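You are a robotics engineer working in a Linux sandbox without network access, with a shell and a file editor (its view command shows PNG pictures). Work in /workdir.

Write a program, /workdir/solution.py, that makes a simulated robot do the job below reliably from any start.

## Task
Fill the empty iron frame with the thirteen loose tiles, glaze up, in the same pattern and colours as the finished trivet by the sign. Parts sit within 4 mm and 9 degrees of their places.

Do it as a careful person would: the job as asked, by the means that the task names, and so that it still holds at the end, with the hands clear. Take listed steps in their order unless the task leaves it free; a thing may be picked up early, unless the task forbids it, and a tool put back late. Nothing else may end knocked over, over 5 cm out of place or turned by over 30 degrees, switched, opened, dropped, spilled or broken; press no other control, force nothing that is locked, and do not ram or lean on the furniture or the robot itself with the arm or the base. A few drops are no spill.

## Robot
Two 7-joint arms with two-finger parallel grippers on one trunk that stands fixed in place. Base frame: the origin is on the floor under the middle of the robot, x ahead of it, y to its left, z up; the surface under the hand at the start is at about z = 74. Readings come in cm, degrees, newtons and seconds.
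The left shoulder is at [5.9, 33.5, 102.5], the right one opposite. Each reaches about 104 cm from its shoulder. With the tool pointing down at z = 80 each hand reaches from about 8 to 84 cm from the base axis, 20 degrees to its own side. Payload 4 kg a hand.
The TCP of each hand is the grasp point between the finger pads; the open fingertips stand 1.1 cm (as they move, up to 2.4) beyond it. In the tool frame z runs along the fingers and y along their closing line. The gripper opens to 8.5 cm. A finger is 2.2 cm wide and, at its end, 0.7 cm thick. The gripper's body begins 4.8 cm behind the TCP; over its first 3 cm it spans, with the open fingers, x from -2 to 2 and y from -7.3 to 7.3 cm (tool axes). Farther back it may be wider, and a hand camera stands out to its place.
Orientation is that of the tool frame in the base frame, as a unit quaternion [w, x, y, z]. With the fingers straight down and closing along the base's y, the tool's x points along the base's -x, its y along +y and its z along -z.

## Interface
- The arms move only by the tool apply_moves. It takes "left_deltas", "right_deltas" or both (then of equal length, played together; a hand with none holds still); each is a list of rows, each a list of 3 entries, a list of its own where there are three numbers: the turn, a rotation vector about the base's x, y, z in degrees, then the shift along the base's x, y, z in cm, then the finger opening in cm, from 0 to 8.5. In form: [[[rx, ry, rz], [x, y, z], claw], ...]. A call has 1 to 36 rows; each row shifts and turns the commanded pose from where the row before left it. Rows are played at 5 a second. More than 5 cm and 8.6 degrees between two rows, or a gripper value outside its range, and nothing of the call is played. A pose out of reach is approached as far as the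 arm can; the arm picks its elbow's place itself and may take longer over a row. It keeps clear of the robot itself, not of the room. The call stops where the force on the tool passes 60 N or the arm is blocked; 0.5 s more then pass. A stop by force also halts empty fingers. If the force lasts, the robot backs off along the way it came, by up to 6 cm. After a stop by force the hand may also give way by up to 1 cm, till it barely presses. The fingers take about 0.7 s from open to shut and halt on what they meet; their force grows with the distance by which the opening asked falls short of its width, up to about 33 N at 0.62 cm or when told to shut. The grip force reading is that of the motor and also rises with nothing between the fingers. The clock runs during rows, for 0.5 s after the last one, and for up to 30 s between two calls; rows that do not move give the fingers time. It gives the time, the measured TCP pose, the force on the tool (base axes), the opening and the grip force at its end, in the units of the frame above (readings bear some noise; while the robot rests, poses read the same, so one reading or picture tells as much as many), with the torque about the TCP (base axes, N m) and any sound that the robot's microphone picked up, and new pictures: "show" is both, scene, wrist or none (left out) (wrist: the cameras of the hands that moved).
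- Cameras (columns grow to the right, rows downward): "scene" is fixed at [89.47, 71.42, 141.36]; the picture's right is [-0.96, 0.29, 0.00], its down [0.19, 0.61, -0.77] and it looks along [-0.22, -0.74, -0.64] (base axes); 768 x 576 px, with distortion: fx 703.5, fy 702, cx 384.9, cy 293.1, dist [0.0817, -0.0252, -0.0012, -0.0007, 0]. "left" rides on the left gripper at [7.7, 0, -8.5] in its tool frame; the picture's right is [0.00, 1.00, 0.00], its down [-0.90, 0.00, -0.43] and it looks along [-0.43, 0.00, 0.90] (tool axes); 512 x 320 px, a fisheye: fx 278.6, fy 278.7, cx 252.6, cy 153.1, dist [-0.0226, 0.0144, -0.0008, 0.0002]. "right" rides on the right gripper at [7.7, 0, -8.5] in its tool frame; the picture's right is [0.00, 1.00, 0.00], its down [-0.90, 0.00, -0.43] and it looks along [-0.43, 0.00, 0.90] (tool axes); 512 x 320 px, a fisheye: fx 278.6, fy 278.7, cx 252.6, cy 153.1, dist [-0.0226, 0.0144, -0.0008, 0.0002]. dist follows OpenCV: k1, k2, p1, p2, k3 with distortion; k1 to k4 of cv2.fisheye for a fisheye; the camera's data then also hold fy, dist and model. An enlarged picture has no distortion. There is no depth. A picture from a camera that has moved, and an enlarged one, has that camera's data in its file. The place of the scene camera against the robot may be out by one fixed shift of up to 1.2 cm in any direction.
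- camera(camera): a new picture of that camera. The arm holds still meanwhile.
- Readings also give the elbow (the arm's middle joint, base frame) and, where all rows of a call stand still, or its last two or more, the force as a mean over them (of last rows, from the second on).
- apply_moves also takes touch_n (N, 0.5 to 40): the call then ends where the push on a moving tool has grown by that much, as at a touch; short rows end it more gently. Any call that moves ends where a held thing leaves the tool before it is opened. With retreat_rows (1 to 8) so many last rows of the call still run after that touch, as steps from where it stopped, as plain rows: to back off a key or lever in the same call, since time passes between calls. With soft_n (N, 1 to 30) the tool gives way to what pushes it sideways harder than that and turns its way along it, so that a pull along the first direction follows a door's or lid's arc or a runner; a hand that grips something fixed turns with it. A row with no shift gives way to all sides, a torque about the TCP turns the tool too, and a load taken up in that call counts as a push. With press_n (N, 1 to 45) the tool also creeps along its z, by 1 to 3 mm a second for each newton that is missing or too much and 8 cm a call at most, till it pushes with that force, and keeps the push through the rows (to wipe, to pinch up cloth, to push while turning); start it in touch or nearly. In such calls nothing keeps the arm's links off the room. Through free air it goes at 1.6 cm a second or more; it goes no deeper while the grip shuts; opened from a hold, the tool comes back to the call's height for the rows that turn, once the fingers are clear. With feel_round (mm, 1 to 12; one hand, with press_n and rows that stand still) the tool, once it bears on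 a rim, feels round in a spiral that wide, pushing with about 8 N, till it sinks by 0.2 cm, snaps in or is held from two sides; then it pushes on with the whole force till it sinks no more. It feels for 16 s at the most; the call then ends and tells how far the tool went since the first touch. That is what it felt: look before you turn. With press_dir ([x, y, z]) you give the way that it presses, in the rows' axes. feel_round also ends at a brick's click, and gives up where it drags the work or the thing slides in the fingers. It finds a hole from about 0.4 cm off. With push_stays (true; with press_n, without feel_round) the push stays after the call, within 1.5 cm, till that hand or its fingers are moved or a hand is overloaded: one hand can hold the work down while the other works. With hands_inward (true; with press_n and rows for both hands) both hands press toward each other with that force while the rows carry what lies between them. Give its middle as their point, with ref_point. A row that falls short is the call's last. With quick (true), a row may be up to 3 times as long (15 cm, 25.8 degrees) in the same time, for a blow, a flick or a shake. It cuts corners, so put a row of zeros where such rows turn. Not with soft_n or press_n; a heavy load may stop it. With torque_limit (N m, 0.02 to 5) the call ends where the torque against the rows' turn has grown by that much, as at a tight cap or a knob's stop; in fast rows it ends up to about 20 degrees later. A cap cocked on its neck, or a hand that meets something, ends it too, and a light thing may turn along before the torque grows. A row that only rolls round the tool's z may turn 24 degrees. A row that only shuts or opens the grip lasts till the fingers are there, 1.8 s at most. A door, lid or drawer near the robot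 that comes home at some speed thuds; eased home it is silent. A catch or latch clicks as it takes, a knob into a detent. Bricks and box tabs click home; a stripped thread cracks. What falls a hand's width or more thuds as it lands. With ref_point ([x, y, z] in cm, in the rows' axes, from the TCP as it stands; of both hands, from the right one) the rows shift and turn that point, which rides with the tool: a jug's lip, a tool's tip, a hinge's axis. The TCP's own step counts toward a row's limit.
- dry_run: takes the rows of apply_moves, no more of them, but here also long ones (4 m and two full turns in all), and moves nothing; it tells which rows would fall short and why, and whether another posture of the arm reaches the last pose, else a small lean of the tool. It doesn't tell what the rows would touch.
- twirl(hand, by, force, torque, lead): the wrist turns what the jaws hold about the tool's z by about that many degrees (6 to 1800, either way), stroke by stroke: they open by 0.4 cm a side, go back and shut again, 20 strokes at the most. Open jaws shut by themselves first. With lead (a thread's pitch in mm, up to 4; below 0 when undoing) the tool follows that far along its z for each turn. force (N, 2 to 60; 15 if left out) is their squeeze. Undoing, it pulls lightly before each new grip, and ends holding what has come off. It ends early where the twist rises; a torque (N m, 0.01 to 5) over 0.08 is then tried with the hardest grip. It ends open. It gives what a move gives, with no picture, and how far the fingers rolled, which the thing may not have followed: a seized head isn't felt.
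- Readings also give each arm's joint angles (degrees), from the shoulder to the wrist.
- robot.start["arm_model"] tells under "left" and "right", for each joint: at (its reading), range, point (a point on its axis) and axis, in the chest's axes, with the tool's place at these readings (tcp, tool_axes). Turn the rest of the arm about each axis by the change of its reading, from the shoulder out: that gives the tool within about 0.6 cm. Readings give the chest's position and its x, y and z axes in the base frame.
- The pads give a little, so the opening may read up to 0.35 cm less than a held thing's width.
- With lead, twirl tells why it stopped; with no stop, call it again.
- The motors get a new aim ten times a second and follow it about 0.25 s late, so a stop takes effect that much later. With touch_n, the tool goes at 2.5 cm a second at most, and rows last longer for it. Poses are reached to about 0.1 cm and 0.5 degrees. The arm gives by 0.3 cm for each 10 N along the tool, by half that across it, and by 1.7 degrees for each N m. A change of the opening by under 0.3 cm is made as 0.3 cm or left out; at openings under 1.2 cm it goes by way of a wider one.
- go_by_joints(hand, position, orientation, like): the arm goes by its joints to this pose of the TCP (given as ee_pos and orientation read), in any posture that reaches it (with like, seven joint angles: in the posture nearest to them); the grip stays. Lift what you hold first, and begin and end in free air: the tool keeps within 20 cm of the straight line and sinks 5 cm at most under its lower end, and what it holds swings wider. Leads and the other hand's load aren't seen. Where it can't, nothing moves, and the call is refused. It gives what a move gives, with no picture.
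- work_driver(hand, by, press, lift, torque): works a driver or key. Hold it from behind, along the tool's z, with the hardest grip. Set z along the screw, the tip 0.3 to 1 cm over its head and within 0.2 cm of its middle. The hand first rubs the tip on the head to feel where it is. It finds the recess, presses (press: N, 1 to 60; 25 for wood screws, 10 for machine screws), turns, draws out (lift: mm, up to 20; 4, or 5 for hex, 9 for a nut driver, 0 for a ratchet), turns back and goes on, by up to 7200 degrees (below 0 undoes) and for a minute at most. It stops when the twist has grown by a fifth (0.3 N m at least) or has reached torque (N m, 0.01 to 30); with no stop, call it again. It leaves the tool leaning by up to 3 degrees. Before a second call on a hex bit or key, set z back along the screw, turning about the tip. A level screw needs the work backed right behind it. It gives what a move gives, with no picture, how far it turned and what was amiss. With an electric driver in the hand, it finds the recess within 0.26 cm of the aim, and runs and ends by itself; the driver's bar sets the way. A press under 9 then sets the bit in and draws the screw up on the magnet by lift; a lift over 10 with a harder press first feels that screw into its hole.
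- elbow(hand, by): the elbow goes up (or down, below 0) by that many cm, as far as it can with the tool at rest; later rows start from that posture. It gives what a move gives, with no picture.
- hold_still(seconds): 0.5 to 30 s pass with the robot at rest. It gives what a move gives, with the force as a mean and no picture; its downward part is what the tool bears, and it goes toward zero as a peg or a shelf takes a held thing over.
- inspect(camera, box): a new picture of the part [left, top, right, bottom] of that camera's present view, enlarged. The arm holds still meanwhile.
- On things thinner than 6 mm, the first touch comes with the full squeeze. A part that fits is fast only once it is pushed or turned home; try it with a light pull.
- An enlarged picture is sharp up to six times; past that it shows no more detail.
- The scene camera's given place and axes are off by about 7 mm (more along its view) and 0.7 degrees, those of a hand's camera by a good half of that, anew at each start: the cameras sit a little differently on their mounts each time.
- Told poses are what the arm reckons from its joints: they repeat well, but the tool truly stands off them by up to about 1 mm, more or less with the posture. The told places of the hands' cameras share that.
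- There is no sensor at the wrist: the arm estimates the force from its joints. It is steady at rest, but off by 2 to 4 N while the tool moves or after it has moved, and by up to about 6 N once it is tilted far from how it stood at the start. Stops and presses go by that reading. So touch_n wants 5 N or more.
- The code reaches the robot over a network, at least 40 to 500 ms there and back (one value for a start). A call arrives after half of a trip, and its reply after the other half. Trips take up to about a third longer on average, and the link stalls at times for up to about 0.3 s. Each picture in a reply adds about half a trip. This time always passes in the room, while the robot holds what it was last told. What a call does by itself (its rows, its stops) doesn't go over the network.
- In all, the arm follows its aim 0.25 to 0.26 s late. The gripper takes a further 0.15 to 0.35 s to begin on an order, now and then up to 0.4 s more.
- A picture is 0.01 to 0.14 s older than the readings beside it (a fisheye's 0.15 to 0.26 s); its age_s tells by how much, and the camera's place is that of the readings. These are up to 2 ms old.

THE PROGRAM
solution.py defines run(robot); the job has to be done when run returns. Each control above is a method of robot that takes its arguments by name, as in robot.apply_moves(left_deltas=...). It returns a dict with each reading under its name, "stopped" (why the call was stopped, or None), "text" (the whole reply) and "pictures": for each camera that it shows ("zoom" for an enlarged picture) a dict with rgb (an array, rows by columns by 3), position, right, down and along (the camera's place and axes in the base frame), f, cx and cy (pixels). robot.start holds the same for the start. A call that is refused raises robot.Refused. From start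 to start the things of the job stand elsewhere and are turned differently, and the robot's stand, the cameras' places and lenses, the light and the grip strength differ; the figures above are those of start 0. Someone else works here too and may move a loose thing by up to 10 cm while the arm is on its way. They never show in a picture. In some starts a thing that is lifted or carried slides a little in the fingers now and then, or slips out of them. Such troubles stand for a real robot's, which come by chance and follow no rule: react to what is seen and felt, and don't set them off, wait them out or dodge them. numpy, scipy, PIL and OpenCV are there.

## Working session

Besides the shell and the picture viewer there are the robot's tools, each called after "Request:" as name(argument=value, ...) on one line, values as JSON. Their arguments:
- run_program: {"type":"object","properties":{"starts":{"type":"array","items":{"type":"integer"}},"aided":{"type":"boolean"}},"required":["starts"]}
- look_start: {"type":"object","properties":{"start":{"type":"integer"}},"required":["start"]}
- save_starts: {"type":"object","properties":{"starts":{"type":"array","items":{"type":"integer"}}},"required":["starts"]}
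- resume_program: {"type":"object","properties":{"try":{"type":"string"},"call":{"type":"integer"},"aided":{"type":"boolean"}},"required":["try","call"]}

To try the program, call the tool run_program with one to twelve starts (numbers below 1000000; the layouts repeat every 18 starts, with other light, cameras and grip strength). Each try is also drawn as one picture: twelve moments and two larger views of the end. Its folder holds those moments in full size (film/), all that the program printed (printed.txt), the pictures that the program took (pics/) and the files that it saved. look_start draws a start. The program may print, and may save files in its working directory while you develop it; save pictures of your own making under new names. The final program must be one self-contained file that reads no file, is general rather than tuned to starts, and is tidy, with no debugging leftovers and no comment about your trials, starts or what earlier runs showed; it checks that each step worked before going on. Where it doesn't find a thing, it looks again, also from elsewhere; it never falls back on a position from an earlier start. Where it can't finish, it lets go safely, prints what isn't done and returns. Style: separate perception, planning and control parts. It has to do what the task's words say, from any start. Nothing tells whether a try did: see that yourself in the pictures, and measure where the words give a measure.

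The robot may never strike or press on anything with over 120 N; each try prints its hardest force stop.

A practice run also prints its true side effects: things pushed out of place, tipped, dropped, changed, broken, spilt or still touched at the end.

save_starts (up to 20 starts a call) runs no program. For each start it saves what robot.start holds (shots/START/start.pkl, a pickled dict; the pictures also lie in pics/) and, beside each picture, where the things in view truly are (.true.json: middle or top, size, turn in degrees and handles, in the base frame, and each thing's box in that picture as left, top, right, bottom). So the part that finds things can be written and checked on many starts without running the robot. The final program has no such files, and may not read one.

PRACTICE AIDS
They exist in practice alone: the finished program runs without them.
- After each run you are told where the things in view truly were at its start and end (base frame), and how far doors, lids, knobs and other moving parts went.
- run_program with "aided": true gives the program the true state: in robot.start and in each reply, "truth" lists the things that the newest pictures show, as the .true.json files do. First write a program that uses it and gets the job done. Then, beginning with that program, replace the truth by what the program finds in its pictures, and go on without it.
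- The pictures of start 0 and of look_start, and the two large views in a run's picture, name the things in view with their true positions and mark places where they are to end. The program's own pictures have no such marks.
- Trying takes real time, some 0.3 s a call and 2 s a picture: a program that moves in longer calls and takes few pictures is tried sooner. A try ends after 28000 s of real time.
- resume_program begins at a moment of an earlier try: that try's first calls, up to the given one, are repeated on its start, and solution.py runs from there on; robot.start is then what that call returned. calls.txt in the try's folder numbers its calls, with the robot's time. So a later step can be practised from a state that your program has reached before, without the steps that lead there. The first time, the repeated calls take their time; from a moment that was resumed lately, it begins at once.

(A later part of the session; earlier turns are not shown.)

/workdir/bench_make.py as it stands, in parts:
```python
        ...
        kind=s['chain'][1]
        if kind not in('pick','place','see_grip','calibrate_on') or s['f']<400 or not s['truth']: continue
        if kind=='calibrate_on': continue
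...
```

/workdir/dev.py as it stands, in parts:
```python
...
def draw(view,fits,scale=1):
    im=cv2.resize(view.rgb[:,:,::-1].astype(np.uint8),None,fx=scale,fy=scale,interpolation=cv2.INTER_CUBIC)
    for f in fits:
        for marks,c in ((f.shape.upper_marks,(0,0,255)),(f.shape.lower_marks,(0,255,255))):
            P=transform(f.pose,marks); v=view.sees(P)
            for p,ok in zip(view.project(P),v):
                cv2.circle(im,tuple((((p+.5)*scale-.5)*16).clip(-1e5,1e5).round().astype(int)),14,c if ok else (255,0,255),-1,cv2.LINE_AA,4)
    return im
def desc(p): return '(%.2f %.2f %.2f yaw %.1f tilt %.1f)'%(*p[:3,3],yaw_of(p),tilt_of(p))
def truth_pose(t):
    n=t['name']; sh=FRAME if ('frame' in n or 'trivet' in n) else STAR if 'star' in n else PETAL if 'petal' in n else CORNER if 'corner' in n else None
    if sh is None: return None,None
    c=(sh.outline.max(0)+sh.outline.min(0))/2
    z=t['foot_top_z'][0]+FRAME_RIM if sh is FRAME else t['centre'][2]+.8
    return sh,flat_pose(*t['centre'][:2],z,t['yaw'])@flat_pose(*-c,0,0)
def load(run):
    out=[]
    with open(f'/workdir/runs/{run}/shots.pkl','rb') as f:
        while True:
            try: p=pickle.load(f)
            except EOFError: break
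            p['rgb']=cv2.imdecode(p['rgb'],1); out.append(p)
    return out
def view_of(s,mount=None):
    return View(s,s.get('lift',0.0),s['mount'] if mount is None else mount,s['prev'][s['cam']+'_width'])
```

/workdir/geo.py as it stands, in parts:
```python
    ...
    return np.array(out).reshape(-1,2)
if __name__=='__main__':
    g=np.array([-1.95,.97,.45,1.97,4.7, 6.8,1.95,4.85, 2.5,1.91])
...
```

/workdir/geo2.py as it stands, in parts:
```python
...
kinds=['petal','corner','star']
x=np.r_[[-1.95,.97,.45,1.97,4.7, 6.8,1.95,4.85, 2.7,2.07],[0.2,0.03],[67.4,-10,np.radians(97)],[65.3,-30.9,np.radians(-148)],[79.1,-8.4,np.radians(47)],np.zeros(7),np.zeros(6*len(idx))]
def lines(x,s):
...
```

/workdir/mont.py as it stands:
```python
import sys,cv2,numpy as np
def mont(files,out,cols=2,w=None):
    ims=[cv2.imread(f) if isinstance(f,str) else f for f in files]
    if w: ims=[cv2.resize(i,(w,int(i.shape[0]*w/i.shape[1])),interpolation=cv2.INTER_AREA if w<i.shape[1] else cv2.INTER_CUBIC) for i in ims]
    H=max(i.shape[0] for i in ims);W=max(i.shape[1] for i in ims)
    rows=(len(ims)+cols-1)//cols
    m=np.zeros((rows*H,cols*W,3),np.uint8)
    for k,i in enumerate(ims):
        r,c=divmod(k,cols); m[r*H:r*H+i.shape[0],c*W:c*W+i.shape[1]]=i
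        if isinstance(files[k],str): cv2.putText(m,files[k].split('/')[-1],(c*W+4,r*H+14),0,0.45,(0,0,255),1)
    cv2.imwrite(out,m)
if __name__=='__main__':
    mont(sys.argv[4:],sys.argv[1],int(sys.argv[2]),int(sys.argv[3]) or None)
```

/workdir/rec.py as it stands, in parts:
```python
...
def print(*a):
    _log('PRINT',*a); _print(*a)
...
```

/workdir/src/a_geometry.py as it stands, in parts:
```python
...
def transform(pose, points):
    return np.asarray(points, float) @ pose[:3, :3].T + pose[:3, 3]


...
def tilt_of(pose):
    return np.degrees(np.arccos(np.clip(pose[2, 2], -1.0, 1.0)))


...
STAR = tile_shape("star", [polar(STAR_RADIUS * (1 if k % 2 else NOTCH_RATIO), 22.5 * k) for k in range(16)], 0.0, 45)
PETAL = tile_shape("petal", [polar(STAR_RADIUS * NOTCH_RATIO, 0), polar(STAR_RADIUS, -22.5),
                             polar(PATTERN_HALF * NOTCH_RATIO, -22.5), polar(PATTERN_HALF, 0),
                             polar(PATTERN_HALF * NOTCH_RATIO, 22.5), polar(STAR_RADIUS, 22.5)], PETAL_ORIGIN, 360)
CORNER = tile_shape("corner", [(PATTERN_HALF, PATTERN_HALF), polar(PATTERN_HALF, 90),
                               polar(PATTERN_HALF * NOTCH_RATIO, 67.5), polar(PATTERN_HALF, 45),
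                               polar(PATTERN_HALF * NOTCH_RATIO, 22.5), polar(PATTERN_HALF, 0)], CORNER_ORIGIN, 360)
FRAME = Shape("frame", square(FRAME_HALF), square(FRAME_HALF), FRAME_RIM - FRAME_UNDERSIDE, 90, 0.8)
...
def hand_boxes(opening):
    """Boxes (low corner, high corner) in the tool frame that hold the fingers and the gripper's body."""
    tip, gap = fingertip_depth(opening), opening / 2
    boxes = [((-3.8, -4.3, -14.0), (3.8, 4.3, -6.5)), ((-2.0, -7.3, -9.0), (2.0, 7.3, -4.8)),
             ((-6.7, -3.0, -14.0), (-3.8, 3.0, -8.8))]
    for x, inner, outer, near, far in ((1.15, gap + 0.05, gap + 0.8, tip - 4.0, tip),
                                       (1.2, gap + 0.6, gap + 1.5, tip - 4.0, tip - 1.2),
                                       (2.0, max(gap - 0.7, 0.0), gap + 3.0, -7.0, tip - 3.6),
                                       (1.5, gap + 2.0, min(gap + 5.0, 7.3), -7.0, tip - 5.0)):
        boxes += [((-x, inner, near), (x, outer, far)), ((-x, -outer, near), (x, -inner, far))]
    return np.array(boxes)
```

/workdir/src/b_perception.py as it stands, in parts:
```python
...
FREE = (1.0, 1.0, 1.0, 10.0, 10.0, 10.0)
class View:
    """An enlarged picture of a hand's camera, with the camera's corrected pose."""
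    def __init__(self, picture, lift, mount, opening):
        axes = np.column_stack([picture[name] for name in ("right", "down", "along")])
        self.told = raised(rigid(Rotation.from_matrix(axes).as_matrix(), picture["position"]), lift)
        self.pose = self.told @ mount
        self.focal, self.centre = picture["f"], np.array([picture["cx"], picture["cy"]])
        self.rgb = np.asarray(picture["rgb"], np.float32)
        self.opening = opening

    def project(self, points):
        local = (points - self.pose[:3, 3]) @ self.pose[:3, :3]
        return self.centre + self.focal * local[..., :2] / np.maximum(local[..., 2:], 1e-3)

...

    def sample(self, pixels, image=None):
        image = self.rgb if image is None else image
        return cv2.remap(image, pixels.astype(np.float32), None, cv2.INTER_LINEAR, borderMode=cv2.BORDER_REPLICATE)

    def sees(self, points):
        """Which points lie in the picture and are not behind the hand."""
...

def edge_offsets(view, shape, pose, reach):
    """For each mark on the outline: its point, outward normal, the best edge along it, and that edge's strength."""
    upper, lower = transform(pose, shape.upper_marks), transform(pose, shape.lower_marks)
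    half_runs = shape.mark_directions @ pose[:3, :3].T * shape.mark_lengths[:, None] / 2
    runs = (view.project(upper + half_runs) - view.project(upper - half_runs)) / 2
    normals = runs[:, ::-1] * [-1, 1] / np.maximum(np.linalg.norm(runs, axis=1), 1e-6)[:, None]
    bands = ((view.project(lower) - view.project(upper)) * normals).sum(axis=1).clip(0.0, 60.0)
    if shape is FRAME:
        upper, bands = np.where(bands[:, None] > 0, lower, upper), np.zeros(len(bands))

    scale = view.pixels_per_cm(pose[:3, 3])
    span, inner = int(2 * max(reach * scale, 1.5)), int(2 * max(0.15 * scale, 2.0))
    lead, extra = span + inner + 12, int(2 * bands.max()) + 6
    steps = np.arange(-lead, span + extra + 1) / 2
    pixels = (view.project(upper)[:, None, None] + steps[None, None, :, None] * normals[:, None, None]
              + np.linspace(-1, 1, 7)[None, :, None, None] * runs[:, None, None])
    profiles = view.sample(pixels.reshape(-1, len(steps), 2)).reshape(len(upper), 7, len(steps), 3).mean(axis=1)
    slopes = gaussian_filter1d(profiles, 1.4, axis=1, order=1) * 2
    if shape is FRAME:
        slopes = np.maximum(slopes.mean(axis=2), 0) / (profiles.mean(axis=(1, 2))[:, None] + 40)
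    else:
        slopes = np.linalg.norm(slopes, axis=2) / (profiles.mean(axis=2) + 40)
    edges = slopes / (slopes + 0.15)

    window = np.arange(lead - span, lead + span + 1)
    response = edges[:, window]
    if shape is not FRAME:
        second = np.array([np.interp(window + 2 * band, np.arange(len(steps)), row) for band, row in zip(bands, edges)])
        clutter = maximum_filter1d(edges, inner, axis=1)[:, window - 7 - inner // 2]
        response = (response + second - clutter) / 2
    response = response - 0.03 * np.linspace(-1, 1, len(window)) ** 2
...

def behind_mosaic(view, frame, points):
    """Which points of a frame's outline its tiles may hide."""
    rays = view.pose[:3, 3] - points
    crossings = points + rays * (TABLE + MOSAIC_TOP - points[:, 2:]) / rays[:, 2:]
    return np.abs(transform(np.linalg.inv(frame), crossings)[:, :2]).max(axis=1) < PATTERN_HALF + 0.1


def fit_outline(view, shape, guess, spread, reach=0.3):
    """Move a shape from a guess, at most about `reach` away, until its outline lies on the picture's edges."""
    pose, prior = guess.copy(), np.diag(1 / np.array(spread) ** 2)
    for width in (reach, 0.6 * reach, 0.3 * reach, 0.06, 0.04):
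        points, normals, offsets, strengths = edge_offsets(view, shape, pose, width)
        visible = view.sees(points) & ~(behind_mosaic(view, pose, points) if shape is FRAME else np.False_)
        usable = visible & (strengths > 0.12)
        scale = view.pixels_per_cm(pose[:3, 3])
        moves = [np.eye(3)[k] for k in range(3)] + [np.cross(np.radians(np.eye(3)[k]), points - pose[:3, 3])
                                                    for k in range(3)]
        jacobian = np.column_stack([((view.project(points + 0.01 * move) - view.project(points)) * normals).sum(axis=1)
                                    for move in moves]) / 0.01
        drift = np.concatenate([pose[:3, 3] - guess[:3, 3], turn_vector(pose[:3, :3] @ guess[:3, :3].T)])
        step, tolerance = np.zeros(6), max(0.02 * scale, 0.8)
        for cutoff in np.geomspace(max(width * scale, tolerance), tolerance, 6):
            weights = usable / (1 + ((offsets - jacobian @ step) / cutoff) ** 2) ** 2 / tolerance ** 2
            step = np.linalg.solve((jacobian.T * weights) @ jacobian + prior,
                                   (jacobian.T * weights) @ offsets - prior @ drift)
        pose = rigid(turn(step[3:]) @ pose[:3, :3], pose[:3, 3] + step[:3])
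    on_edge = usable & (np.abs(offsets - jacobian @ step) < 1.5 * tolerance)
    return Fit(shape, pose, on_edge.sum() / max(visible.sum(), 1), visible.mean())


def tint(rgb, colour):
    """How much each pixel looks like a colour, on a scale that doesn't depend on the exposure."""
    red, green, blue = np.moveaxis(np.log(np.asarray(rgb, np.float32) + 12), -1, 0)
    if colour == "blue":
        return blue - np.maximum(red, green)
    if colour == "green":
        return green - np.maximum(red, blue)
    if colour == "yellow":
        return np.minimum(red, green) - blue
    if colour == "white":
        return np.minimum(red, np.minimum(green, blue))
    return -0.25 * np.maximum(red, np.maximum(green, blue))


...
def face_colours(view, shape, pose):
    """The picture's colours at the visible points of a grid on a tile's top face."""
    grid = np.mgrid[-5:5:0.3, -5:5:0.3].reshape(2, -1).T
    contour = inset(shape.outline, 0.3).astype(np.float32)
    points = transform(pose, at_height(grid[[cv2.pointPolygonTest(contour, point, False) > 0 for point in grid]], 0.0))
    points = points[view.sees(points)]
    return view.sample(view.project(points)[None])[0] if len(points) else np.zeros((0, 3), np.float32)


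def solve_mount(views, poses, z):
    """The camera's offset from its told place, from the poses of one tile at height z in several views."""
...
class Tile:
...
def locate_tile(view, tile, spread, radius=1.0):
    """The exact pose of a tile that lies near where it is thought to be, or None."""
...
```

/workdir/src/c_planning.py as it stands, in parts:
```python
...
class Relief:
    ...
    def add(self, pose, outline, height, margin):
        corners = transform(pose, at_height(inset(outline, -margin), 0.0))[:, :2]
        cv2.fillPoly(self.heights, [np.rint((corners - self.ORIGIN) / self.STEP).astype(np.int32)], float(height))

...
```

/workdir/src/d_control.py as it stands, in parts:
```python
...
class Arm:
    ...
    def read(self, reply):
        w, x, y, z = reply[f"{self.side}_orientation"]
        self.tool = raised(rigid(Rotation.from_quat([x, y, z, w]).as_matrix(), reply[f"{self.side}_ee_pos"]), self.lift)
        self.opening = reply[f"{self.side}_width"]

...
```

```bash
cd /workdir && cat > t6.py <<'E'
from dev import *
B=pickle.load(open('tmp/bench.pkl','rb'))
ims=[]
for o in B:
    if o['kind']!='place': continue
    v=view_of(o['s']); f=fit_outline(v,CORNER,o['pose'],FREE,0.4)
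    print(o['run'],o['k'],o['s']['cam'],desc(f.pose),'%.2f'%f.support,'true',desc(o['pose']),o['t']['tilt'],o['t']['foot_top_z'])
    if o['k'] in (): ims.append(draw(v,[f],1.5))
seen=set()
for o in B:
    key=(o['run'],o['s']['cam'])
    if o['kind']!='place' or key in seen: continue
    seen.add(key); v=view_of(o['s']); f=fit_outline(v,CORNER,o['pose'],FREE,0.4); ims.append(draw(v,[f],2)[100:900,100:900])
mont(ims,'tmp/a.png',2)
E
python3 t6.py
```

```text
007_start0 65 right (72.68 0.12 77.12 yaw -90.2 tilt 0.2) 1.00 true (72.66 0.24 77.00 yaw -90.0 tilt 0.0) 0 [75.4, 77.0]
007_start0 93 right (72.56 0.24 77.10 yaw -90.7 tilt 0.5) 1.00 true (72.56 0.34 77.00 yaw -90.0 tilt 0.0) 0 [75.4, 77.0]
007_start0 114 left (72.76 9.77 77.44 yaw -1.0 tilt 5.8) 0.97 true (72.86 9.76 77.00 yaw 0.0 tilt 0.0) 0 [75.4, 77.0]
007_start0 128 right (63.25 9.94 77.18 yaw 89.7 tilt 0.8) 1.00 true (63.24 9.96 77.00 yaw 90.0 tilt 0.0) 0 [75.4, 77.0]
007_start0 132 right (72.71 0.25 77.13 yaw -90.6 tilt 0.5) 1.00 true (72.66 0.34 77.00 yaw -90.0 tilt 0.0) 0 [75.4, 77.0]
007_start0 136 left (63.07 0.45 77.36 yaw 179.1 tilt 1.1) 0.90 true (63.32 0.56 77.00 yaw 179.0 tilt 0.0) 0 [75.4, 77.0]
007_start0 172 right (63.21 9.79 77.20 yaw 89.5 tilt 1.0) 1.00 true (63.24 9.76 77.00 yaw 90.0 tilt 0.0) 0 [75.4, 77.0]
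007_start0 176 right (72.68 0.22 77.14 yaw -90.4 tilt 0.7) 1.00 true (72.66 0.24 77.00 yaw -90.0 tilt 0.0) 0 [75.4, 77.0]
007_start0 180 left (72.69 9.50 77.32 yaw -0.4 tilt 1.6) 1.00 true (72.76 9.56 77.00 yaw 0.0 tilt 0.0) 0 [75.4, 77.0]
007_start0 212 left (63.09 -0.03 77.33 yaw 179.7 tilt 0.2) 0.88 true (63.34 0.14 77.00 yaw 180.0 tilt 0.0) 0 [75.4, 77.0]
007_start0 232 right (72.62 0.12 77.12 yaw -90.3 tilt 0.4) 1.00 true (72.56 0.14 77.00 yaw -90.0 tilt 0.0) 0 [75.4, 77.0]
007_start0 236 right (63.22 9.77 77.19 yaw 89.7 tilt 0.7) 1.00 true (63.24 9.76 77.00 yaw 90.0 tilt 0.0) 0 [75.4, 77.0]
007_start0 253 left (72.77 9.59 77.33 yaw -0.6 tilt 1.4) 1.00 true (72.86 9.56 77.00 yaw 0.0 tilt 0.0) 0 [75.4, 77.0]
007_start1 36 right (69.84 1.37 77.38 yaw -77.7 tilt 0.8) 1.00 true (69.71 1.36 77.00 yaw -77.0 tilt 0.0) 0 [75.4, 77.0]
007_start1 67 right (58.38 9.34 77.37 yaw 102.4 tilt 0.7) 0.95 true (58.39 9.24 77.00 yaw 103.0 tilt 0.0) 0 [75.4, 77.0]
007_start1 91 left (67.72 11.48 77.24 yaw 11.0 tilt 0.4) 1.00 true (67.69 11.27 77.00 yaw 11.0 tilt 0.0) 0 [75.4, 77.0]
007_start1 107 left (67.75 11.55 77.27 yaw 12.2 tilt 0.5) 1.00 true (67.67 11.39 77.00 yaw 12.0 tilt 0.0) 0 [75.4, 77.0]
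007_start1 163 left (67.78 11.50 77.27 yaw 12.3 tilt 0.5) 1.00 true (67.77 11.29 77.00 yaw 12.0 tilt 0.0) 0 [75.4, 77.0]
007_start1 189 left (67.73 11.59 77.24 yaw 13.1 tilt 0.5) 0.91 true (67.74 11.41 77.00 yaw 13.0 tilt 0.0) 0 [75.4, 77.0]
007_start1 204 right (58.32 9.47 77.36 yaw 102.2 tilt 0.5) 0.90 true (58.29 9.34 77.00 yaw 103.0 tilt 0.0) 0 [75.4, 77.0]
007_start1 219 right (58.28 9.48 77.36 yaw 102.6 tilt 0.4) 0.90 true (58.39 9.34 77.00 yaw 103.0 tilt 0.0) 0 [75.4, 77.0]
007_start1 235 right (58.28 9.56 77.35 yaw 102.2 tilt 0.4) 0.93 true (58.29 9.44 77.00 yaw 103.0 tilt 0.0) 0 [75.4, 77.0]
```

View /workdir/tmp/a.png

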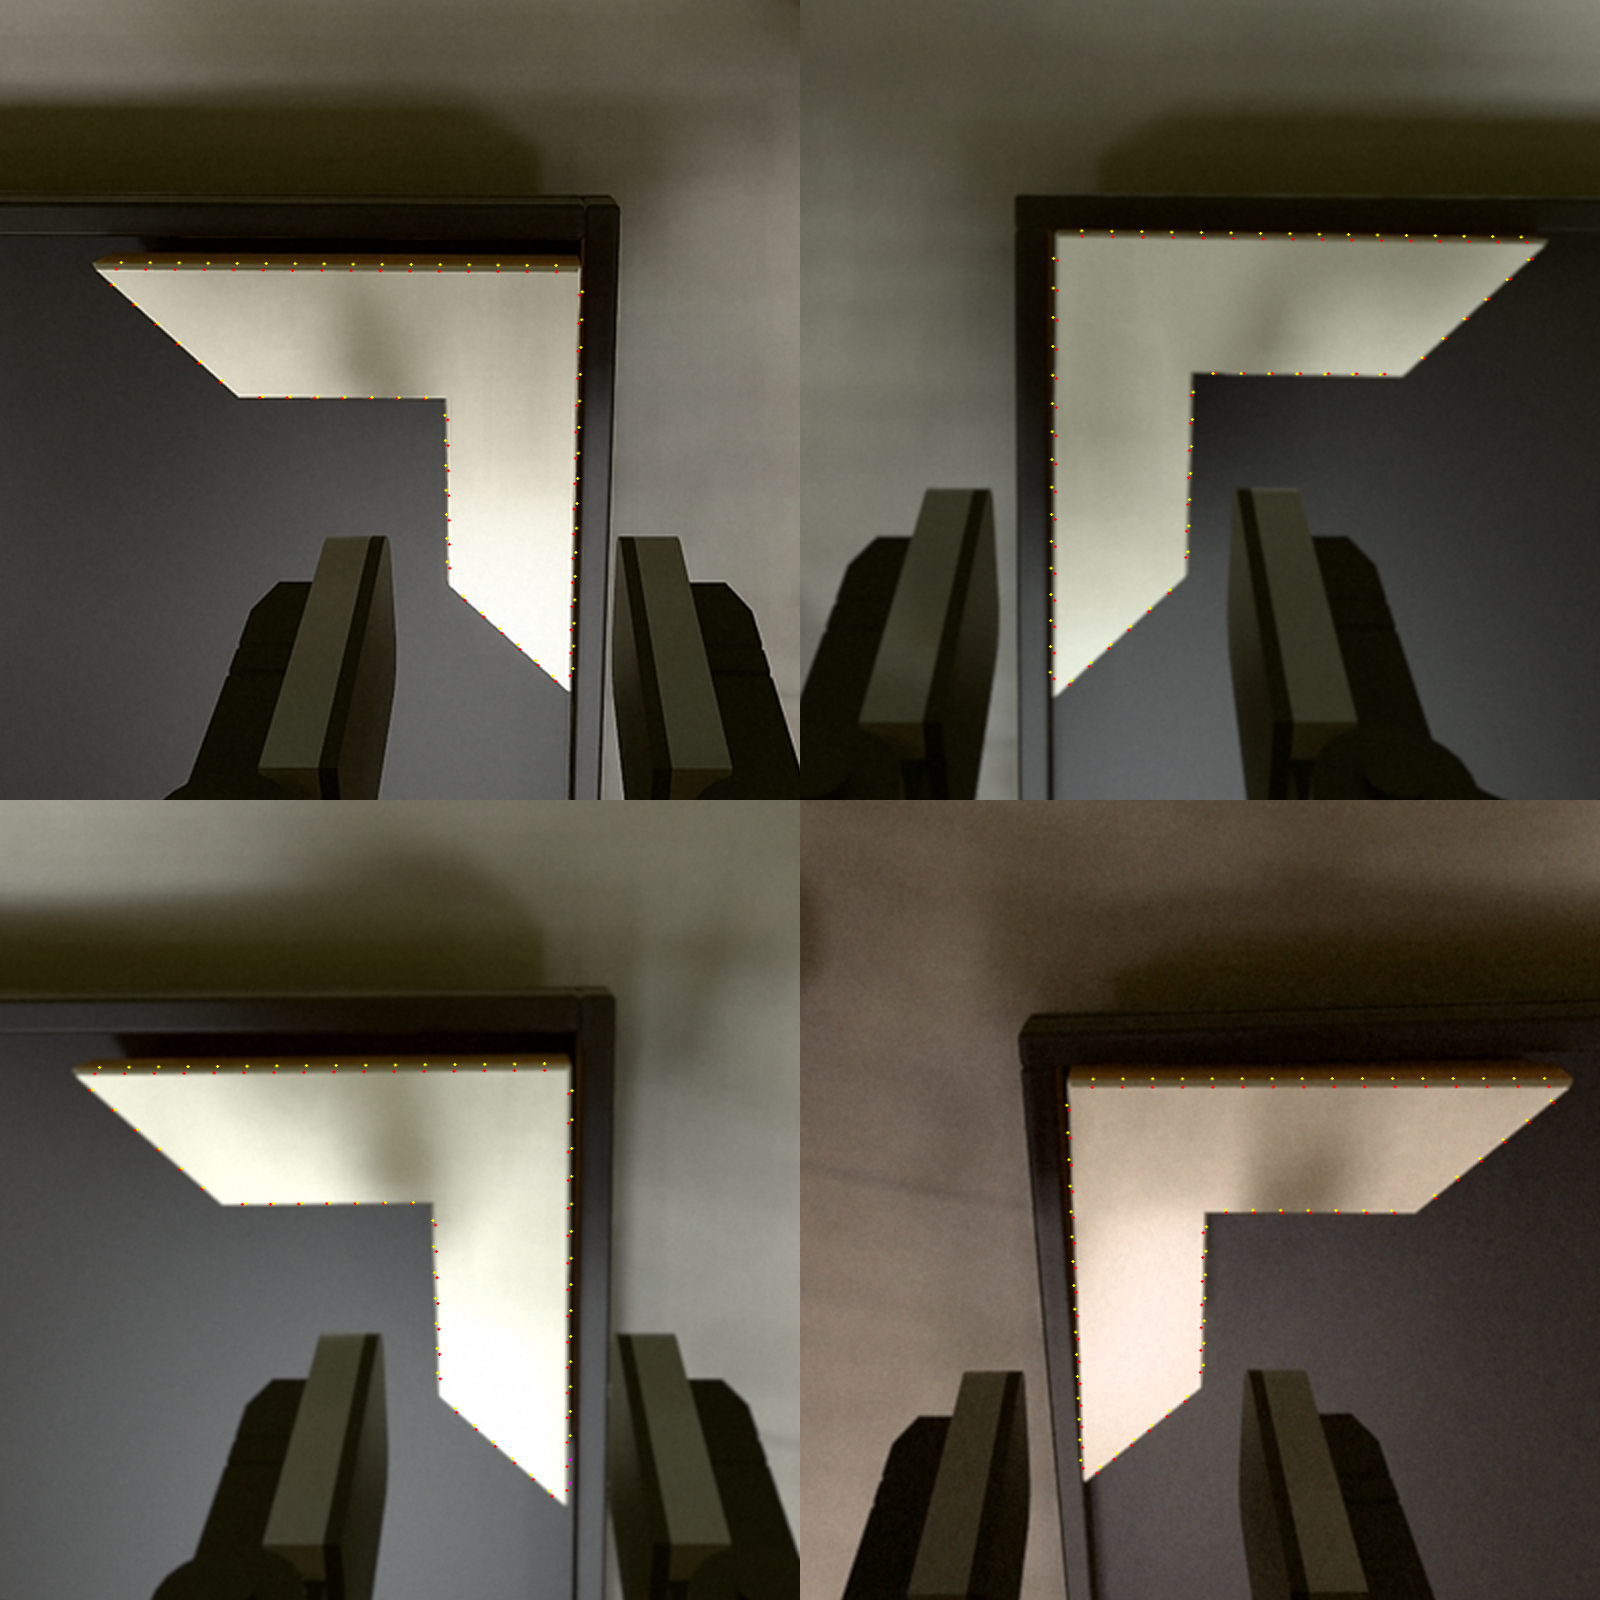

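```bash
cd /workdir && cat > t7.py <<'E'
from dev import *
import dev, sys
B=pickle.load(open('tmp/bench.pkl','rb'))
for o in B: o['view']=view_of(o['s'])
# petals from calibration views
for st in (1,2,4,6,8,11,12,16):
    S=load(f'006_start{st}'); T=json.load(open(f'shots/{st}/pics/000_scene.true.json'))['things']
    P=[t for t in T if 'petal' in t['name']]; t=min(P,key=lambda t:np.hypot(t['centre'][0]-55,t['centre'][1]-25)); _,tp=truth_pose(t); col=t['name'].split()[0]
    V=[view_of(s) for s in S[5:]]; F=[locate_tile(v,Tile(PETAL,col,tp),FREE,1.5) for v in V]
    mount,_=solve_mount(V,F,75.6)
    for s in S[5:]: B.append(dict(run='006',kind='calib',shape='petal',pose=tp,view=view_of(s,mount),s=s,t=dict(tilt=0)))
for o in B: o['s'].pop('truth',None)
pickle.dump([{k:v for k,v in o.items() if k!='view'}|dict(mount=np.linalg.inv(o['view'].told)@o['view'].pose) for o in B],open('tmp/bench2.pkl','wb'))
E
python3 t7.py
cat > t8.py <<'E'
from dev import *
import dev, sys
B=pickle.load(open('tmp/bench2.pkl','rb'))
for o in B: o['view']=view_of(o['s'],o['mount'])
SH={'corner':CORNER,'petal':PETAL,'star':STAR}
def evaluate(tag,fit=None):
    G=collections.defaultdict(list)
    for o in B:
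        f=(fit or dev.fit_outline)(o['view'],SH[o['shape']],o['pose'],FREE,0.3)
        if f.seen<0.5 or o['t']['tilt']>1: continue
        G[o['kind'],o['run'][-1],o['s']['cam'][0]].append((f.pose[2,3]-o['pose'][2,3],tilt_of(f.pose),f.support))
    print(tag)
    for kind in('calib','pick','see_grip','place'):
        print('  %-9s'%kind,' | '.join('%s%s dz %+.2f±%.2f t %.1f/%.1f s %.2f'%(k[1],k[2],np.mean(a[:,0]),np.std(a[:,0]),np.median(a[:,1]),a[:,1].max(),a[:,2].min()) for k,a in sorted((k,np.array(v)) for k,v in G.items()) if k[0]==kind))
if __name__=='__main__':
    src=open('src/b_perception.py').read(); src=src[src.index('def edge_offsets'):src.index('def behind_mosaic')]
    old='slopes = np.linalg.norm(slopes, axis=2) / (profiles.mean(axis=2) + 40)'
    evaluate('base')
    for tag,new in (
      ('smooth norm','slopes = np.linalg.norm(slopes, axis=2) / (gaussian_filter1d(profiles.mean(axis=2),16,axis=1) + 40)'),
      ('gamma2.2','lin=255*(profiles/255)**2.2; slopes = np.linalg.norm(gaussian_filter1d(lin,1.4,axis=1,order=1)*2, axis=2) / (gaussian_filter1d(lin.mean(axis=2),16,axis=1) + 15)'),
      ('gamma1.5','lin=255*(profiles/255)**1.5; slopes = np.linalg.norm(gaussian_filter1d(lin,1.4,axis=1,order=1)*2, axis=2) / (gaussian_filter1d(lin.mean(axis=2),16,axis=1) + 25)'),
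      ):
        exec(src.replace(old,new),dev.__dict__); evaluate(tag)
E
python3 t8.py
```

```text
base
  calib     6l dz -0.00±0.04 t 0.2/0.9 s 1.00
  pick      0l dz +0.29±0.07 t 1.1/7.6 s 0.93 | 0r dz +0.16±0.07 t 0.5/10.4 s 0.98 | 1l dz +0.27±0.09 t 0.5/2.5 s 0.93 | 1r dz +0.32±0.05 t 0.7/3.2 s 0.93
  see_grip  0l dz +0.17±0.08 t 2.1/3.3 s 0.88 | 0r dz +0.08±0.05 t 0.7/2.3 s 0.90 | 1l dz +0.16±0.09 t 1.8/2.8 s 0.88 | 1r dz +0.27±0.03 t 1.3/1.7 s 0.91
  place     0l dz +0.36±0.04 t 1.4/5.8 s 0.88 | 0r dz +0.15±0.03 t 0.6/1.0 s 1.00 | 1l dz +0.25±0.02 t 0.5/0.5 s 0.91 | 1r dz +0.36±0.01 t 0.5/0.8 s 0.90
smooth norm
  calib     6l dz +0.01±0.03 t 0.2/0.7 s 1.00
  pick      0l dz +0.19±0.05 t 0.5/5.9 s 1.00 | 0r dz +0.08±0.05 t 0.4/7.2 s 1.00 | 1l dz +0.18±0.05 t 0.4/1.0 s 1.00 | 1r dz +0.23±0.03 t 0.6/1.9 s 1.00
  see_grip  0l dz +0.10±0.04 t 1.7/2.8 s 0.88 | 0r dz +0.03±0.02 t 1.0/1.5 s 0.90 | 1l dz +0.11±0.08 t 1.5/2.8 s 0.88 | 1r dz +0.17±0.04 t 1.0/1.0 s 0.89
  place     0l dz +0.25±0.05 t 0.6/4.9 s 1.00 | 0r dz +0.05±0.04 t 0.8/1.0 s 1.00 | 1l dz +0.16±0.02 t 0.3/0.4 s 1.00 | 1r dz +0.27±0.02 t 0.8/0.8 s 1.00
gamma2.2
  calib     6l dz +0.06±0.07 t 0.4/3.5 s 0.93
  pick      0l dz +0.10±0.03 t 0.3/3.0 s 1.00 | 0r dz +0.02±0.05 t 0.4/1.8 s 1.00 | 1l dz +0.09±0.03 t 0.4/1.2 s 1.00 | 1r dz +0.12±0.03 t 0.2/1.4 s 1.00
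  see_grip  0l dz +0.05±0.02 t 2.0/2.7 s 0.88 | 0r dz -0.01±0.02 t 1.1/2.6 s 0.90 | 1l dz +0.04±0.12 t 1.3/6.3 s 0.84 | 1r dz +0.05±0.02 t 1.8/2.2 s 0.89
  place     0l dz +0.09±0.03 t 0.4/0.8 s 1.00 | 0r dz -0.02±0.04 t 1.5/1.9 s 1.00 | 1l dz +0.07±0.02 t 0.3/0.7 s 1.00 | 1r dz +0.11±0.03 t 0.3/1.2 s 1.00
gamma1.5
  calib     6l dz +0.03±0.03 t 0.3/1.0 s 1.00
  pick      0l dz +0.15±0.04 t 0.4/4.6 s 1.00 | 0r dz +0.05±0.05 t 0.3/3.7 s 1.00 | 1l dz +0.14±0.04 t 0.3/1.1 s 1.00 | 1r dz +0.18±0.02 t 0.3/1.4 s 1.00
  see_grip  0l dz +0.07±0.03 t 1.8/2.5 s 0.88 | 0r dz +0.01±0.02 t 1.0/1.9 s 0.90 | 1l dz +0.09±0.08 t 1.3/2.9 s 0.88 | 1r dz +0.12±0.03 t 0.4/1.4 s 0.87
  place     0l dz +0.17±0.03 t 0.6/2.9 s 1.00 | 0r dz +0.02±0.04 t 1.1/1.3 s 1.00 | 1l dz +0.12±0.02 t 0.2/0.4 s 1.00 | 1r dz +0.19±0.03 t 0.6/1.0 s 1.00
```

```bash
cd /workdir && cat > t9.py <<'E'
from t8 import *
full=open('src/b_perception.py').read(); src=full[full.index('def edge_offsets'):full.index('def tint')]
old='slopes = np.linalg.norm(slopes, axis=2) / (profiles.mean(axis=2) + 40)'
def var(g,w,c): return f'lin=255*(profiles/255)**{g}; slopes = np.linalg.norm(gaussian_filter1d(lin,1.4,axis=1,order=1)*2, axis=2) / (maximum_filter1d(lin.mean(axis=2),{w},axis=1) + {c})*1.4'
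def with_bias(s,sig):
    s=s.replace("prior = guess.copy(), np.diag(1 / np.array(spread) ** 2)",f"prior = guess.copy(), np.diag(1 / np.append(spread,{sig}) ** 2)")
    s=s.replace("for move in moves]) / 0.01","for move in moves]+[np.full(len(points),0.01)]) / 0.01")
    s=s.replace("guess[:3, :3].T)])","guess[:3, :3].T),[0]])").replace("np.zeros(6)","np.zeros(7)").replace("step[3:]","step[3:6]")
    return s
for tag,s in (('g2.2 max13',src.replace(old,var(2.2,13,10))),('g2.2 max13 bias.5',with_bias(src.replace(old,var(2.2,13,10)),0.5)),('g1.7 max13 bias .5',with_bias(src.replace(old,var(1.7,13,15)),0.5)),('g2.2 max21 bias 1',with_bias(src.replace(old,var(2.2,21,10)),1.0))):
    exec(s,dev.__dict__); evaluate(tag)
E
python3 t9.py
```

```text
g2.2 max13
  calib     6l dz +0.04±0.04 t 0.3/1.1 s 1.00
  pick      0l dz +0.10±0.03 t 0.3/2.9 s 1.00 | 0r dz +0.02±0.05 t 0.4/2.3 s 1.00 | 1l dz +0.09±0.03 t 0.4/1.5 s 1.00 | 1r dz +0.12±0.03 t 0.2/1.1 s 1.00
  see_grip  0l dz +0.04±0.02 t 2.0/2.7 s 0.88 | 0r dz -0.00±0.03 t 1.1/1.5 s 0.90 | 1l dz +0.02±0.12 t 1.3/7.1 s 0.86 | 1r dz +0.03±0.01 t 1.9/2.9 s 0.93
  place     0l dz +0.09±0.03 t 0.6/0.7 s 1.00 | 0r dz -0.01±0.03 t 2.0/2.6 s 1.00 | 1l dz +0.06±0.02 t 0.5/1.0 s 1.00 | 1r dz +0.11±0.02 t 0.2/2.4 s 1.00
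g2.2 max13 bias.5
  calib     6l dz +0.04±0.04 t 0.3/1.1 s 1.00
  pick      0l dz +0.10±0.03 t 0.3/2.1 s 1.00 | 0r dz +0.03±0.06 t 0.4/2.3 s 1.00 | 1l dz +0.11±0.05 t 0.4/1.5 s 1.00 | 1r dz +0.11±0.05 t 0.1/1.1 s 1.00
  see_grip  0l dz +0.05±0.02 t 2.0/2.6 s 0.88 | 0r dz +0.02±0.03 t 1.0/1.7 s 0.90 | 1l dz +0.02±0.14 t 1.3/7.4 s 0.86 | 1r dz +0.07±0.06 t 1.4/2.5 s 0.89
  place     0l dz +0.11±0.02 t 0.5/0.7 s 1.00 | 0r dz -0.00±0.05 t 1.9/2.8 s 1.00 | 1l dz +0.08±0.01 t 0.4/0.9 s 1.00 | 1r dz +0.10±0.03 t 0.1/2.6 s 1.00
g1.7 max13 bias .5
  calib     6l dz +0.03±0.04 t 0.3/0.9 s 1.00
  pick      0l dz +0.10±0.03 t 0.3/2.5 s 1.00 | 0r dz +0.03±0.05 t 0.4/1.9 s 1.00 | 1l dz +0.12±0.05 t 0.3/1.8 s 1.00 | 1r dz +0.12±0.04 t 0.2/0.7 s 1.00
  see_grip  0l dz +0.07±0.03 t 1.7/2.6 s 0.88 | 0r dz +0.02±0.02 t 1.0/1.6 s 0.90 | 1l dz +0.08±0.06 t 1.3/2.8 s 0.88 | 1r dz +0.08±0.07 t 1.2/2.2 s 0.89
  place     0l dz +0.12±0.02 t 0.3/0.6 s 1.00 | 0r dz +0.01±0.04 t 1.6/2.3 s 1.00 | 1l dz +0.09±0.01 t 0.2/0.7 s 1.00 | 1r dz +0.13±0.01 t 0.3/1.3 s 1.00
g2.2 max21 bias 1
  calib     6l dz +0.04±0.04 t 0.4/1.3 s 1.00
  pick      0l dz +0.05±0.05 t 0.5/1.8 s 1.00 | 0r dz +0.01±0.06 t 0.5/1.6 s 1.00 | 1l dz +0.07±0.05 t 0.5/1.4 s 1.00 | 1r dz +0.06±0.11 t 0.7/1.4 s 1.00
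  see_grip  0l dz +0.06±0.03 t 1.6/2.6 s 0.85 | 0r dz +0.02±0.03 t 1.0/1.5 s 0.90 | 1l dz +0.03±0.13 t 1.4/6.9 s 0.82 | 1r dz +0.09±0.09 t 1.4/2.4 s 0.89
  place     0l dz +0.11±0.01 t 0.4/1.2 s 1.00 | 0r dz +0.01±0.04 t 1.3/1.7 s 1.00 | 1l dz +0.09±0.01 t 0.3/0.7 s 1.00 | 1r dz +0.11±0.01 t 0.1/1.0 s 1.00
```

```bash
cd /workdir && python3 - <<'E'
s=open('src/b_perception.py').read()
old=s[s.index("    profiles = view.sample(pixels.reshape"):s.index("    edges = slopes / (slopes + 0.15)")]
new='''    profiles = view.sample(pixels.reshape(-1, len(steps), 2), view.light).reshape(len(upper), 7, -1, 3).mean(axis=1)
    slopes = gaussian_filter1d(profiles, 1.4, axis=1, order=1) * 2.8
    slopes = np.maximum(slopes.mean(axis=2), 0) * 1.7 if shape is FRAME else np.linalg.norm(slopes, axis=2)
    slopes /= maximum_filter1d(profiles.mean(axis=2), 13, axis=1) + 10
'''
s=s.replace(old,new)
s=s.replace('''        self.opening = opening
''','''        self.light = 255 * (self.rgb / 255) ** 2.1  # edges blur evenly to both sides on this scale
        self.opening = opening
''')
s=s.replace('''    def sample(self, pixels, image=None):
        image = self.rgb if image is None else image
''','''    @staticmethod
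    def sample(pixels, image):
''')
s=s.replace("view.sample(view.project(points)[None])[0]","view.sample(view.project(points)[None], view.rgb)[0]")
open('src/b_perception.py','w').write(s)
E
cat > t10.py <<'E'
from dev import *
S=load('007_start0')
S5=pickle.load(open('runs/005_start0/shots.pkl','rb'))
print([(s.get('tag'),round(s['f'])) for s in S5],S5[0].keys())
def mask(v):
    g=np.mgrid[0:512:2,0:512:2].reshape(2,-1).T[:,::-1].astype(float)
    d=np.column_stack([(g-v.centre)/v.focal,np.ones(len(g))])
    P=transform(v.pose,d*16); m=(~v.sees(P)).reshape(256,256).astype(np.uint8)
    m=cv2.resize(m,(512,512),interpolation=0); e=cv2.morphologyEx(m,cv2.MORPH_GRADIENT,np.ones((2,2)))>0
    im=(255*(v.rgb[:,:,::-1]/255)**.6).astype(np.uint8); im[e]=(0,0,255); return im
ims=[mask(view_of(S[k])) for k in (24,25,23,13,1,65)]
mont(ims,'tmp/a.png',3)
E
python3 t10.py
```

```text
[('survey', 299), ('survey', 299), ('survey', 299), ('survey', 299), ('pre', 564), ('held', 464), ('held', 461), ('frame', 346), ('placed', 670), ('frame', 379), ('pre', 585), ('held', 900), ('held', 898), ('frame', 388), ('placed', 1294), ('frame', 439), ('pre', 575), ('held', 892), ('held', 882), ('frame', 390), ('placed', 1248), ('frame', 432)] dict_keys(['position', 'right', 'down', 'along', 'f', 'cx', 'cy', 'age_s', 'rgb', 'tag', 'cam', 'box', 'read', 'prev'])
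```

View /workdir/tmp/a.png

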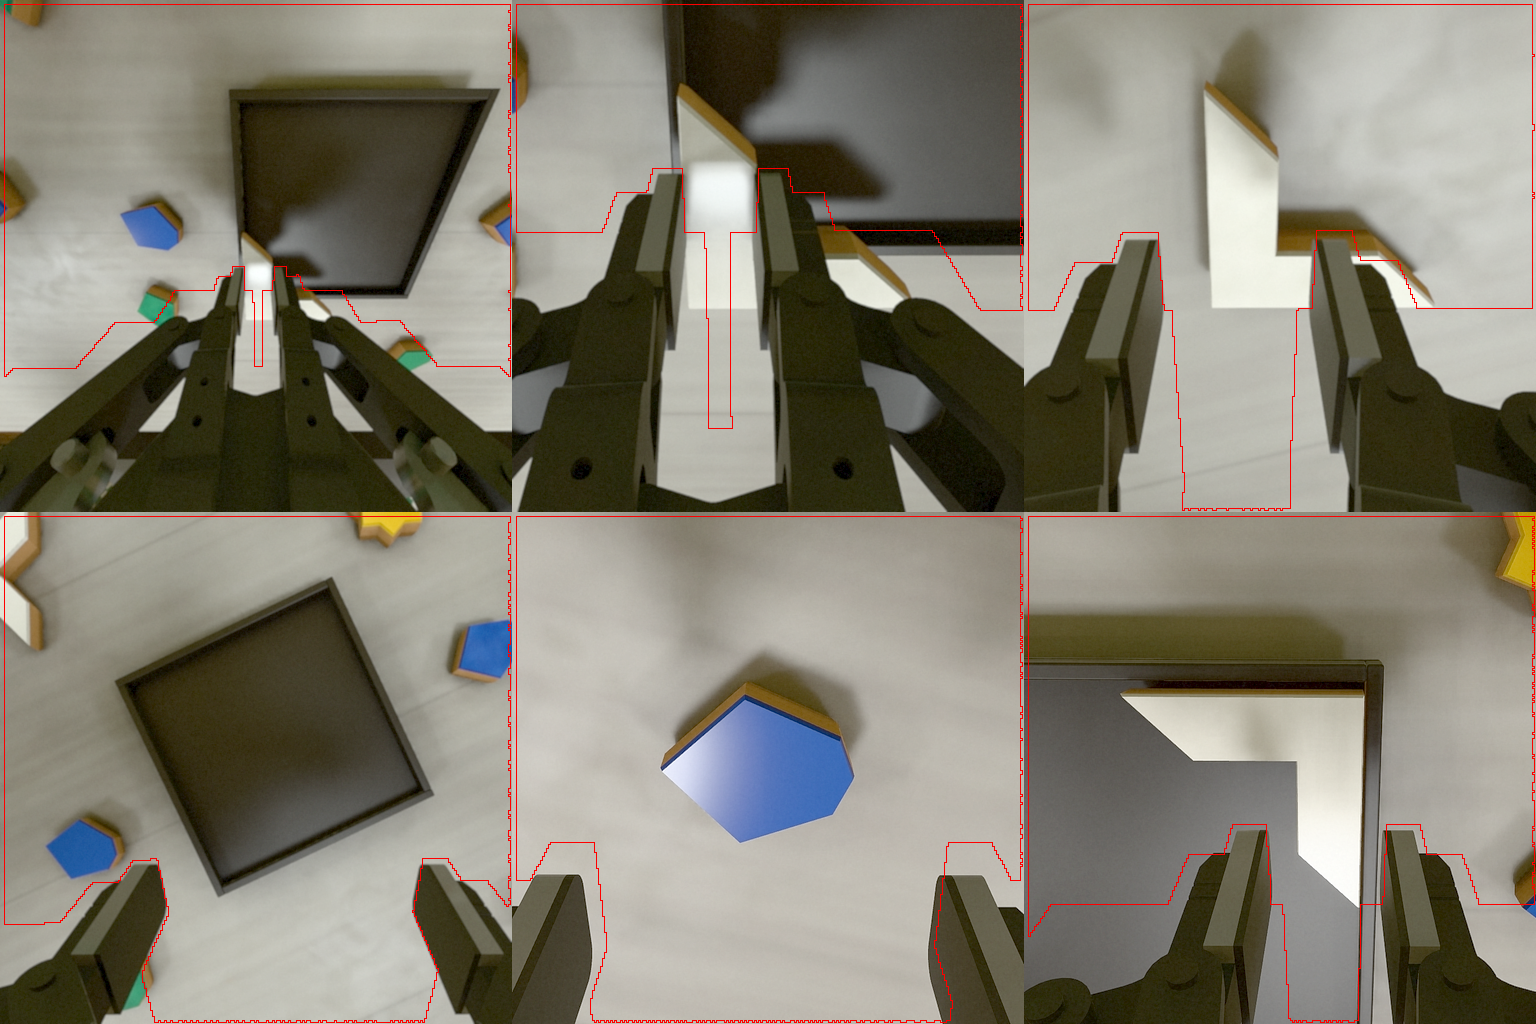

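```bash
cd /workdir && python3 - <<'E'
s=open('src/a_geometry.py').read()
old=s[s.index("    for x, inner, outer, near, far in"):s.index("        boxes += [((-x")]
new='''    for x, inner, outer, near, far in ((1.15, gap + 0.05, gap + 0.8, tip - 4.0, tip),
                                       (1.2, gap + 0.6, gap + 1.4, tip - 4.0, tip - 1.3),
                                       (1.5, gap + 0.05, gap + 1.7, -7.0, tip - 3.5),
                                       (2.0, min(gap, 0.6 * gap + 0.6), gap + 2.9, -7.0, tip - 4.7),
                                       (1.6, gap + 2.0, min(gap + 5.0, 7.3), -7.0, tip - 5.6)):
'''
s=s.replace(old,new)
open('src/a_geometry.py','w').write(s)
E
cat >> t10.py <<'E'
def v5(s): return View(s,0.0,np.eye(4),s['prev'][s['cam']+'_width'])
ims=[mask(view_of(S[k])) for k in (24,25,23,13)]+[mask(v5(S5[k])) for k in (11,13)]
mont(ims,'tmp/a.png',3)
E
python3 t10.py >/dev/null
```

```text
(no output)
```

View /workdir/tmp/a.png

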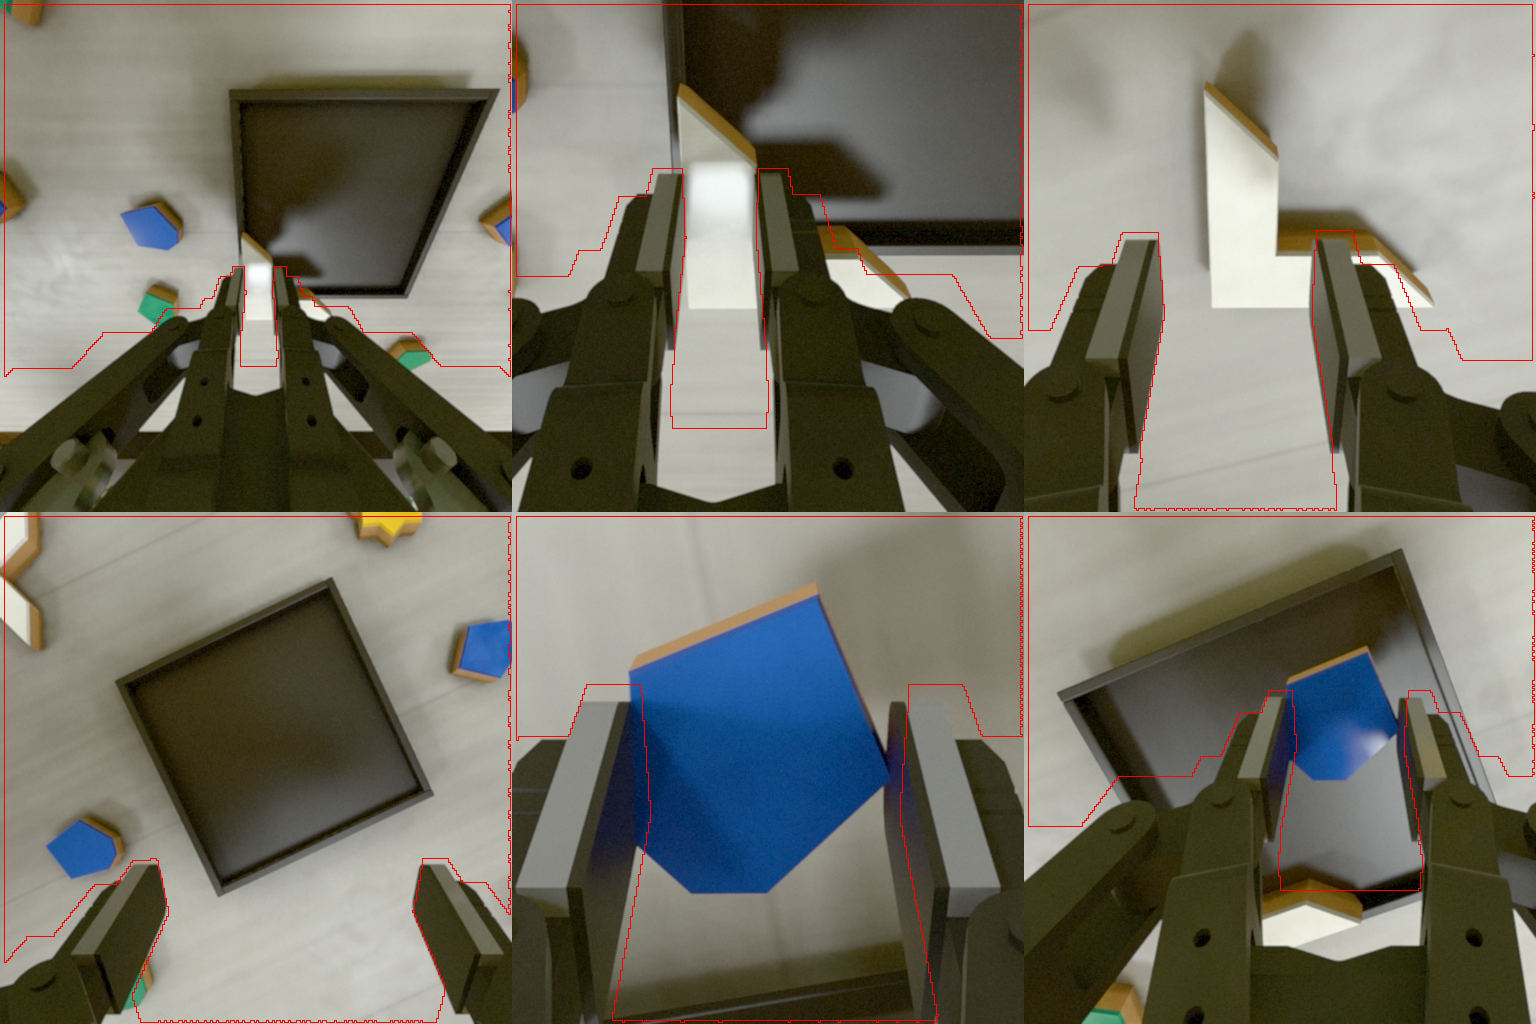

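```bash
cd /workdir && for r in 0 1; do grep -n "frame fit" runs/007_start$r/log.txt | awk '{print $1,$4,$5,$8,$NF}' | tr '\n' ';' | cut -c1-1500; echo; done; python3 - <<'E'
from dev import *
S=load('007_start1'); last=None
for k,s in enumerate(S):
    f=[t for t in s['truth'] or [] if 'frame' in t['name']]
    if f and f[0]['centre']!=last: last=f[0]['centre']; print(k,s['call'],last,f[0]['yaw'])
E
```

```text
90: (67.84 5.01 -0.2 0.94/0.44;121: (67.98 5.00 -0.1 1.00/0.44;157: (67.79 4.97 -0.2 1.00/0.43;188: (67.97 5.00 -0.1 1.00/0.44;224: (67.78 4.89 -0.7 1.00/0.43;255: (67.85 5.04 -0.3 0.96/0.33;275: (67.94 4.96 -0.2 1.00/0.44;345: (67.84 5.00 -0.5 0.69/0.44;376: (67.83 5.03 -0.3 0.96/0.33;396: (67.98 4.96 -0.2 1.00/0.44;465: (67.82 5.01 -0.2 0.73/0.31;526: (67.96 5.18 -0.3 0.96/0.35;546: (67.90 5.07 -0.4 0.96/0.33;567: (67.86 5.26 -0.3 0.92/0.33;696: (67.87 4.93 -0.5 0.50/0.33;725: (67.98 4.96 -0.4 0.92/0.35;745: (67.84 5.03 -0.4 0.92/0.33;766: (68.08 4.99 -0.2 0.96/0.35;906: (67.86 4.78 -0.0 0.92/0.35;965: (68.12 4.84 -0.1 0.88/0.35;999: (67.80 4.89 -0.3 0.96/0.33;1019: (67.87 5.07 -0.4 0.96/0.35;1039: (67.79 4.91 0.0 1.00/0.43;1100: (67.99 4.85 -0.3 0.92/0.33;1161: (67.89 4.85 -0.3 0.91/0.44;

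73: (64.42 5.09 13.1 0.75/0.44;109: (64.16 5.23 12.8 1.00/0.44;140: (64.14 5.06 12.1 0.62/0.33;205: (64.11 5.50 11.9 0.97/0.44;241: (64.03 5.72 12.6 1.00/0.44;272: (64.06 5.66 12.2 0.88/0.35;337: (64.09 5.62 12.1 0.81/0.43;373: (64.20 5.84 12.3 0.80/0.35;393: (64.30 5.84 12.5 0.44/0.35;454: (64.18 5.79 12.7 0.92/0.35;474: (64.11 5.92 12.6 0.91/0.44;685: (64.19 5.79 12.6 0.88/0.35;705: (64.10 5.83 12.4 0.87/0.43;764: (64.07 5.59 12.0 1.00/0.43;800: (64.17 5.88 12.8 0.76/0.35;871: (63.96 5.77 12.1 0.88/0.35;936: (63.98 5.83 12.4 0.96/0.35;1005: (63.98 5.82 12.4 0.96/0.33;

0 3 [64.3, 5.0, 75.1] -77.0
44 136 [64.0, 5.5, 75.1] -78.0
75 233 [64.0, 5.6, 75.1] -77.0
212 669 [64.0, 5.7, 75.1] -78.0
```

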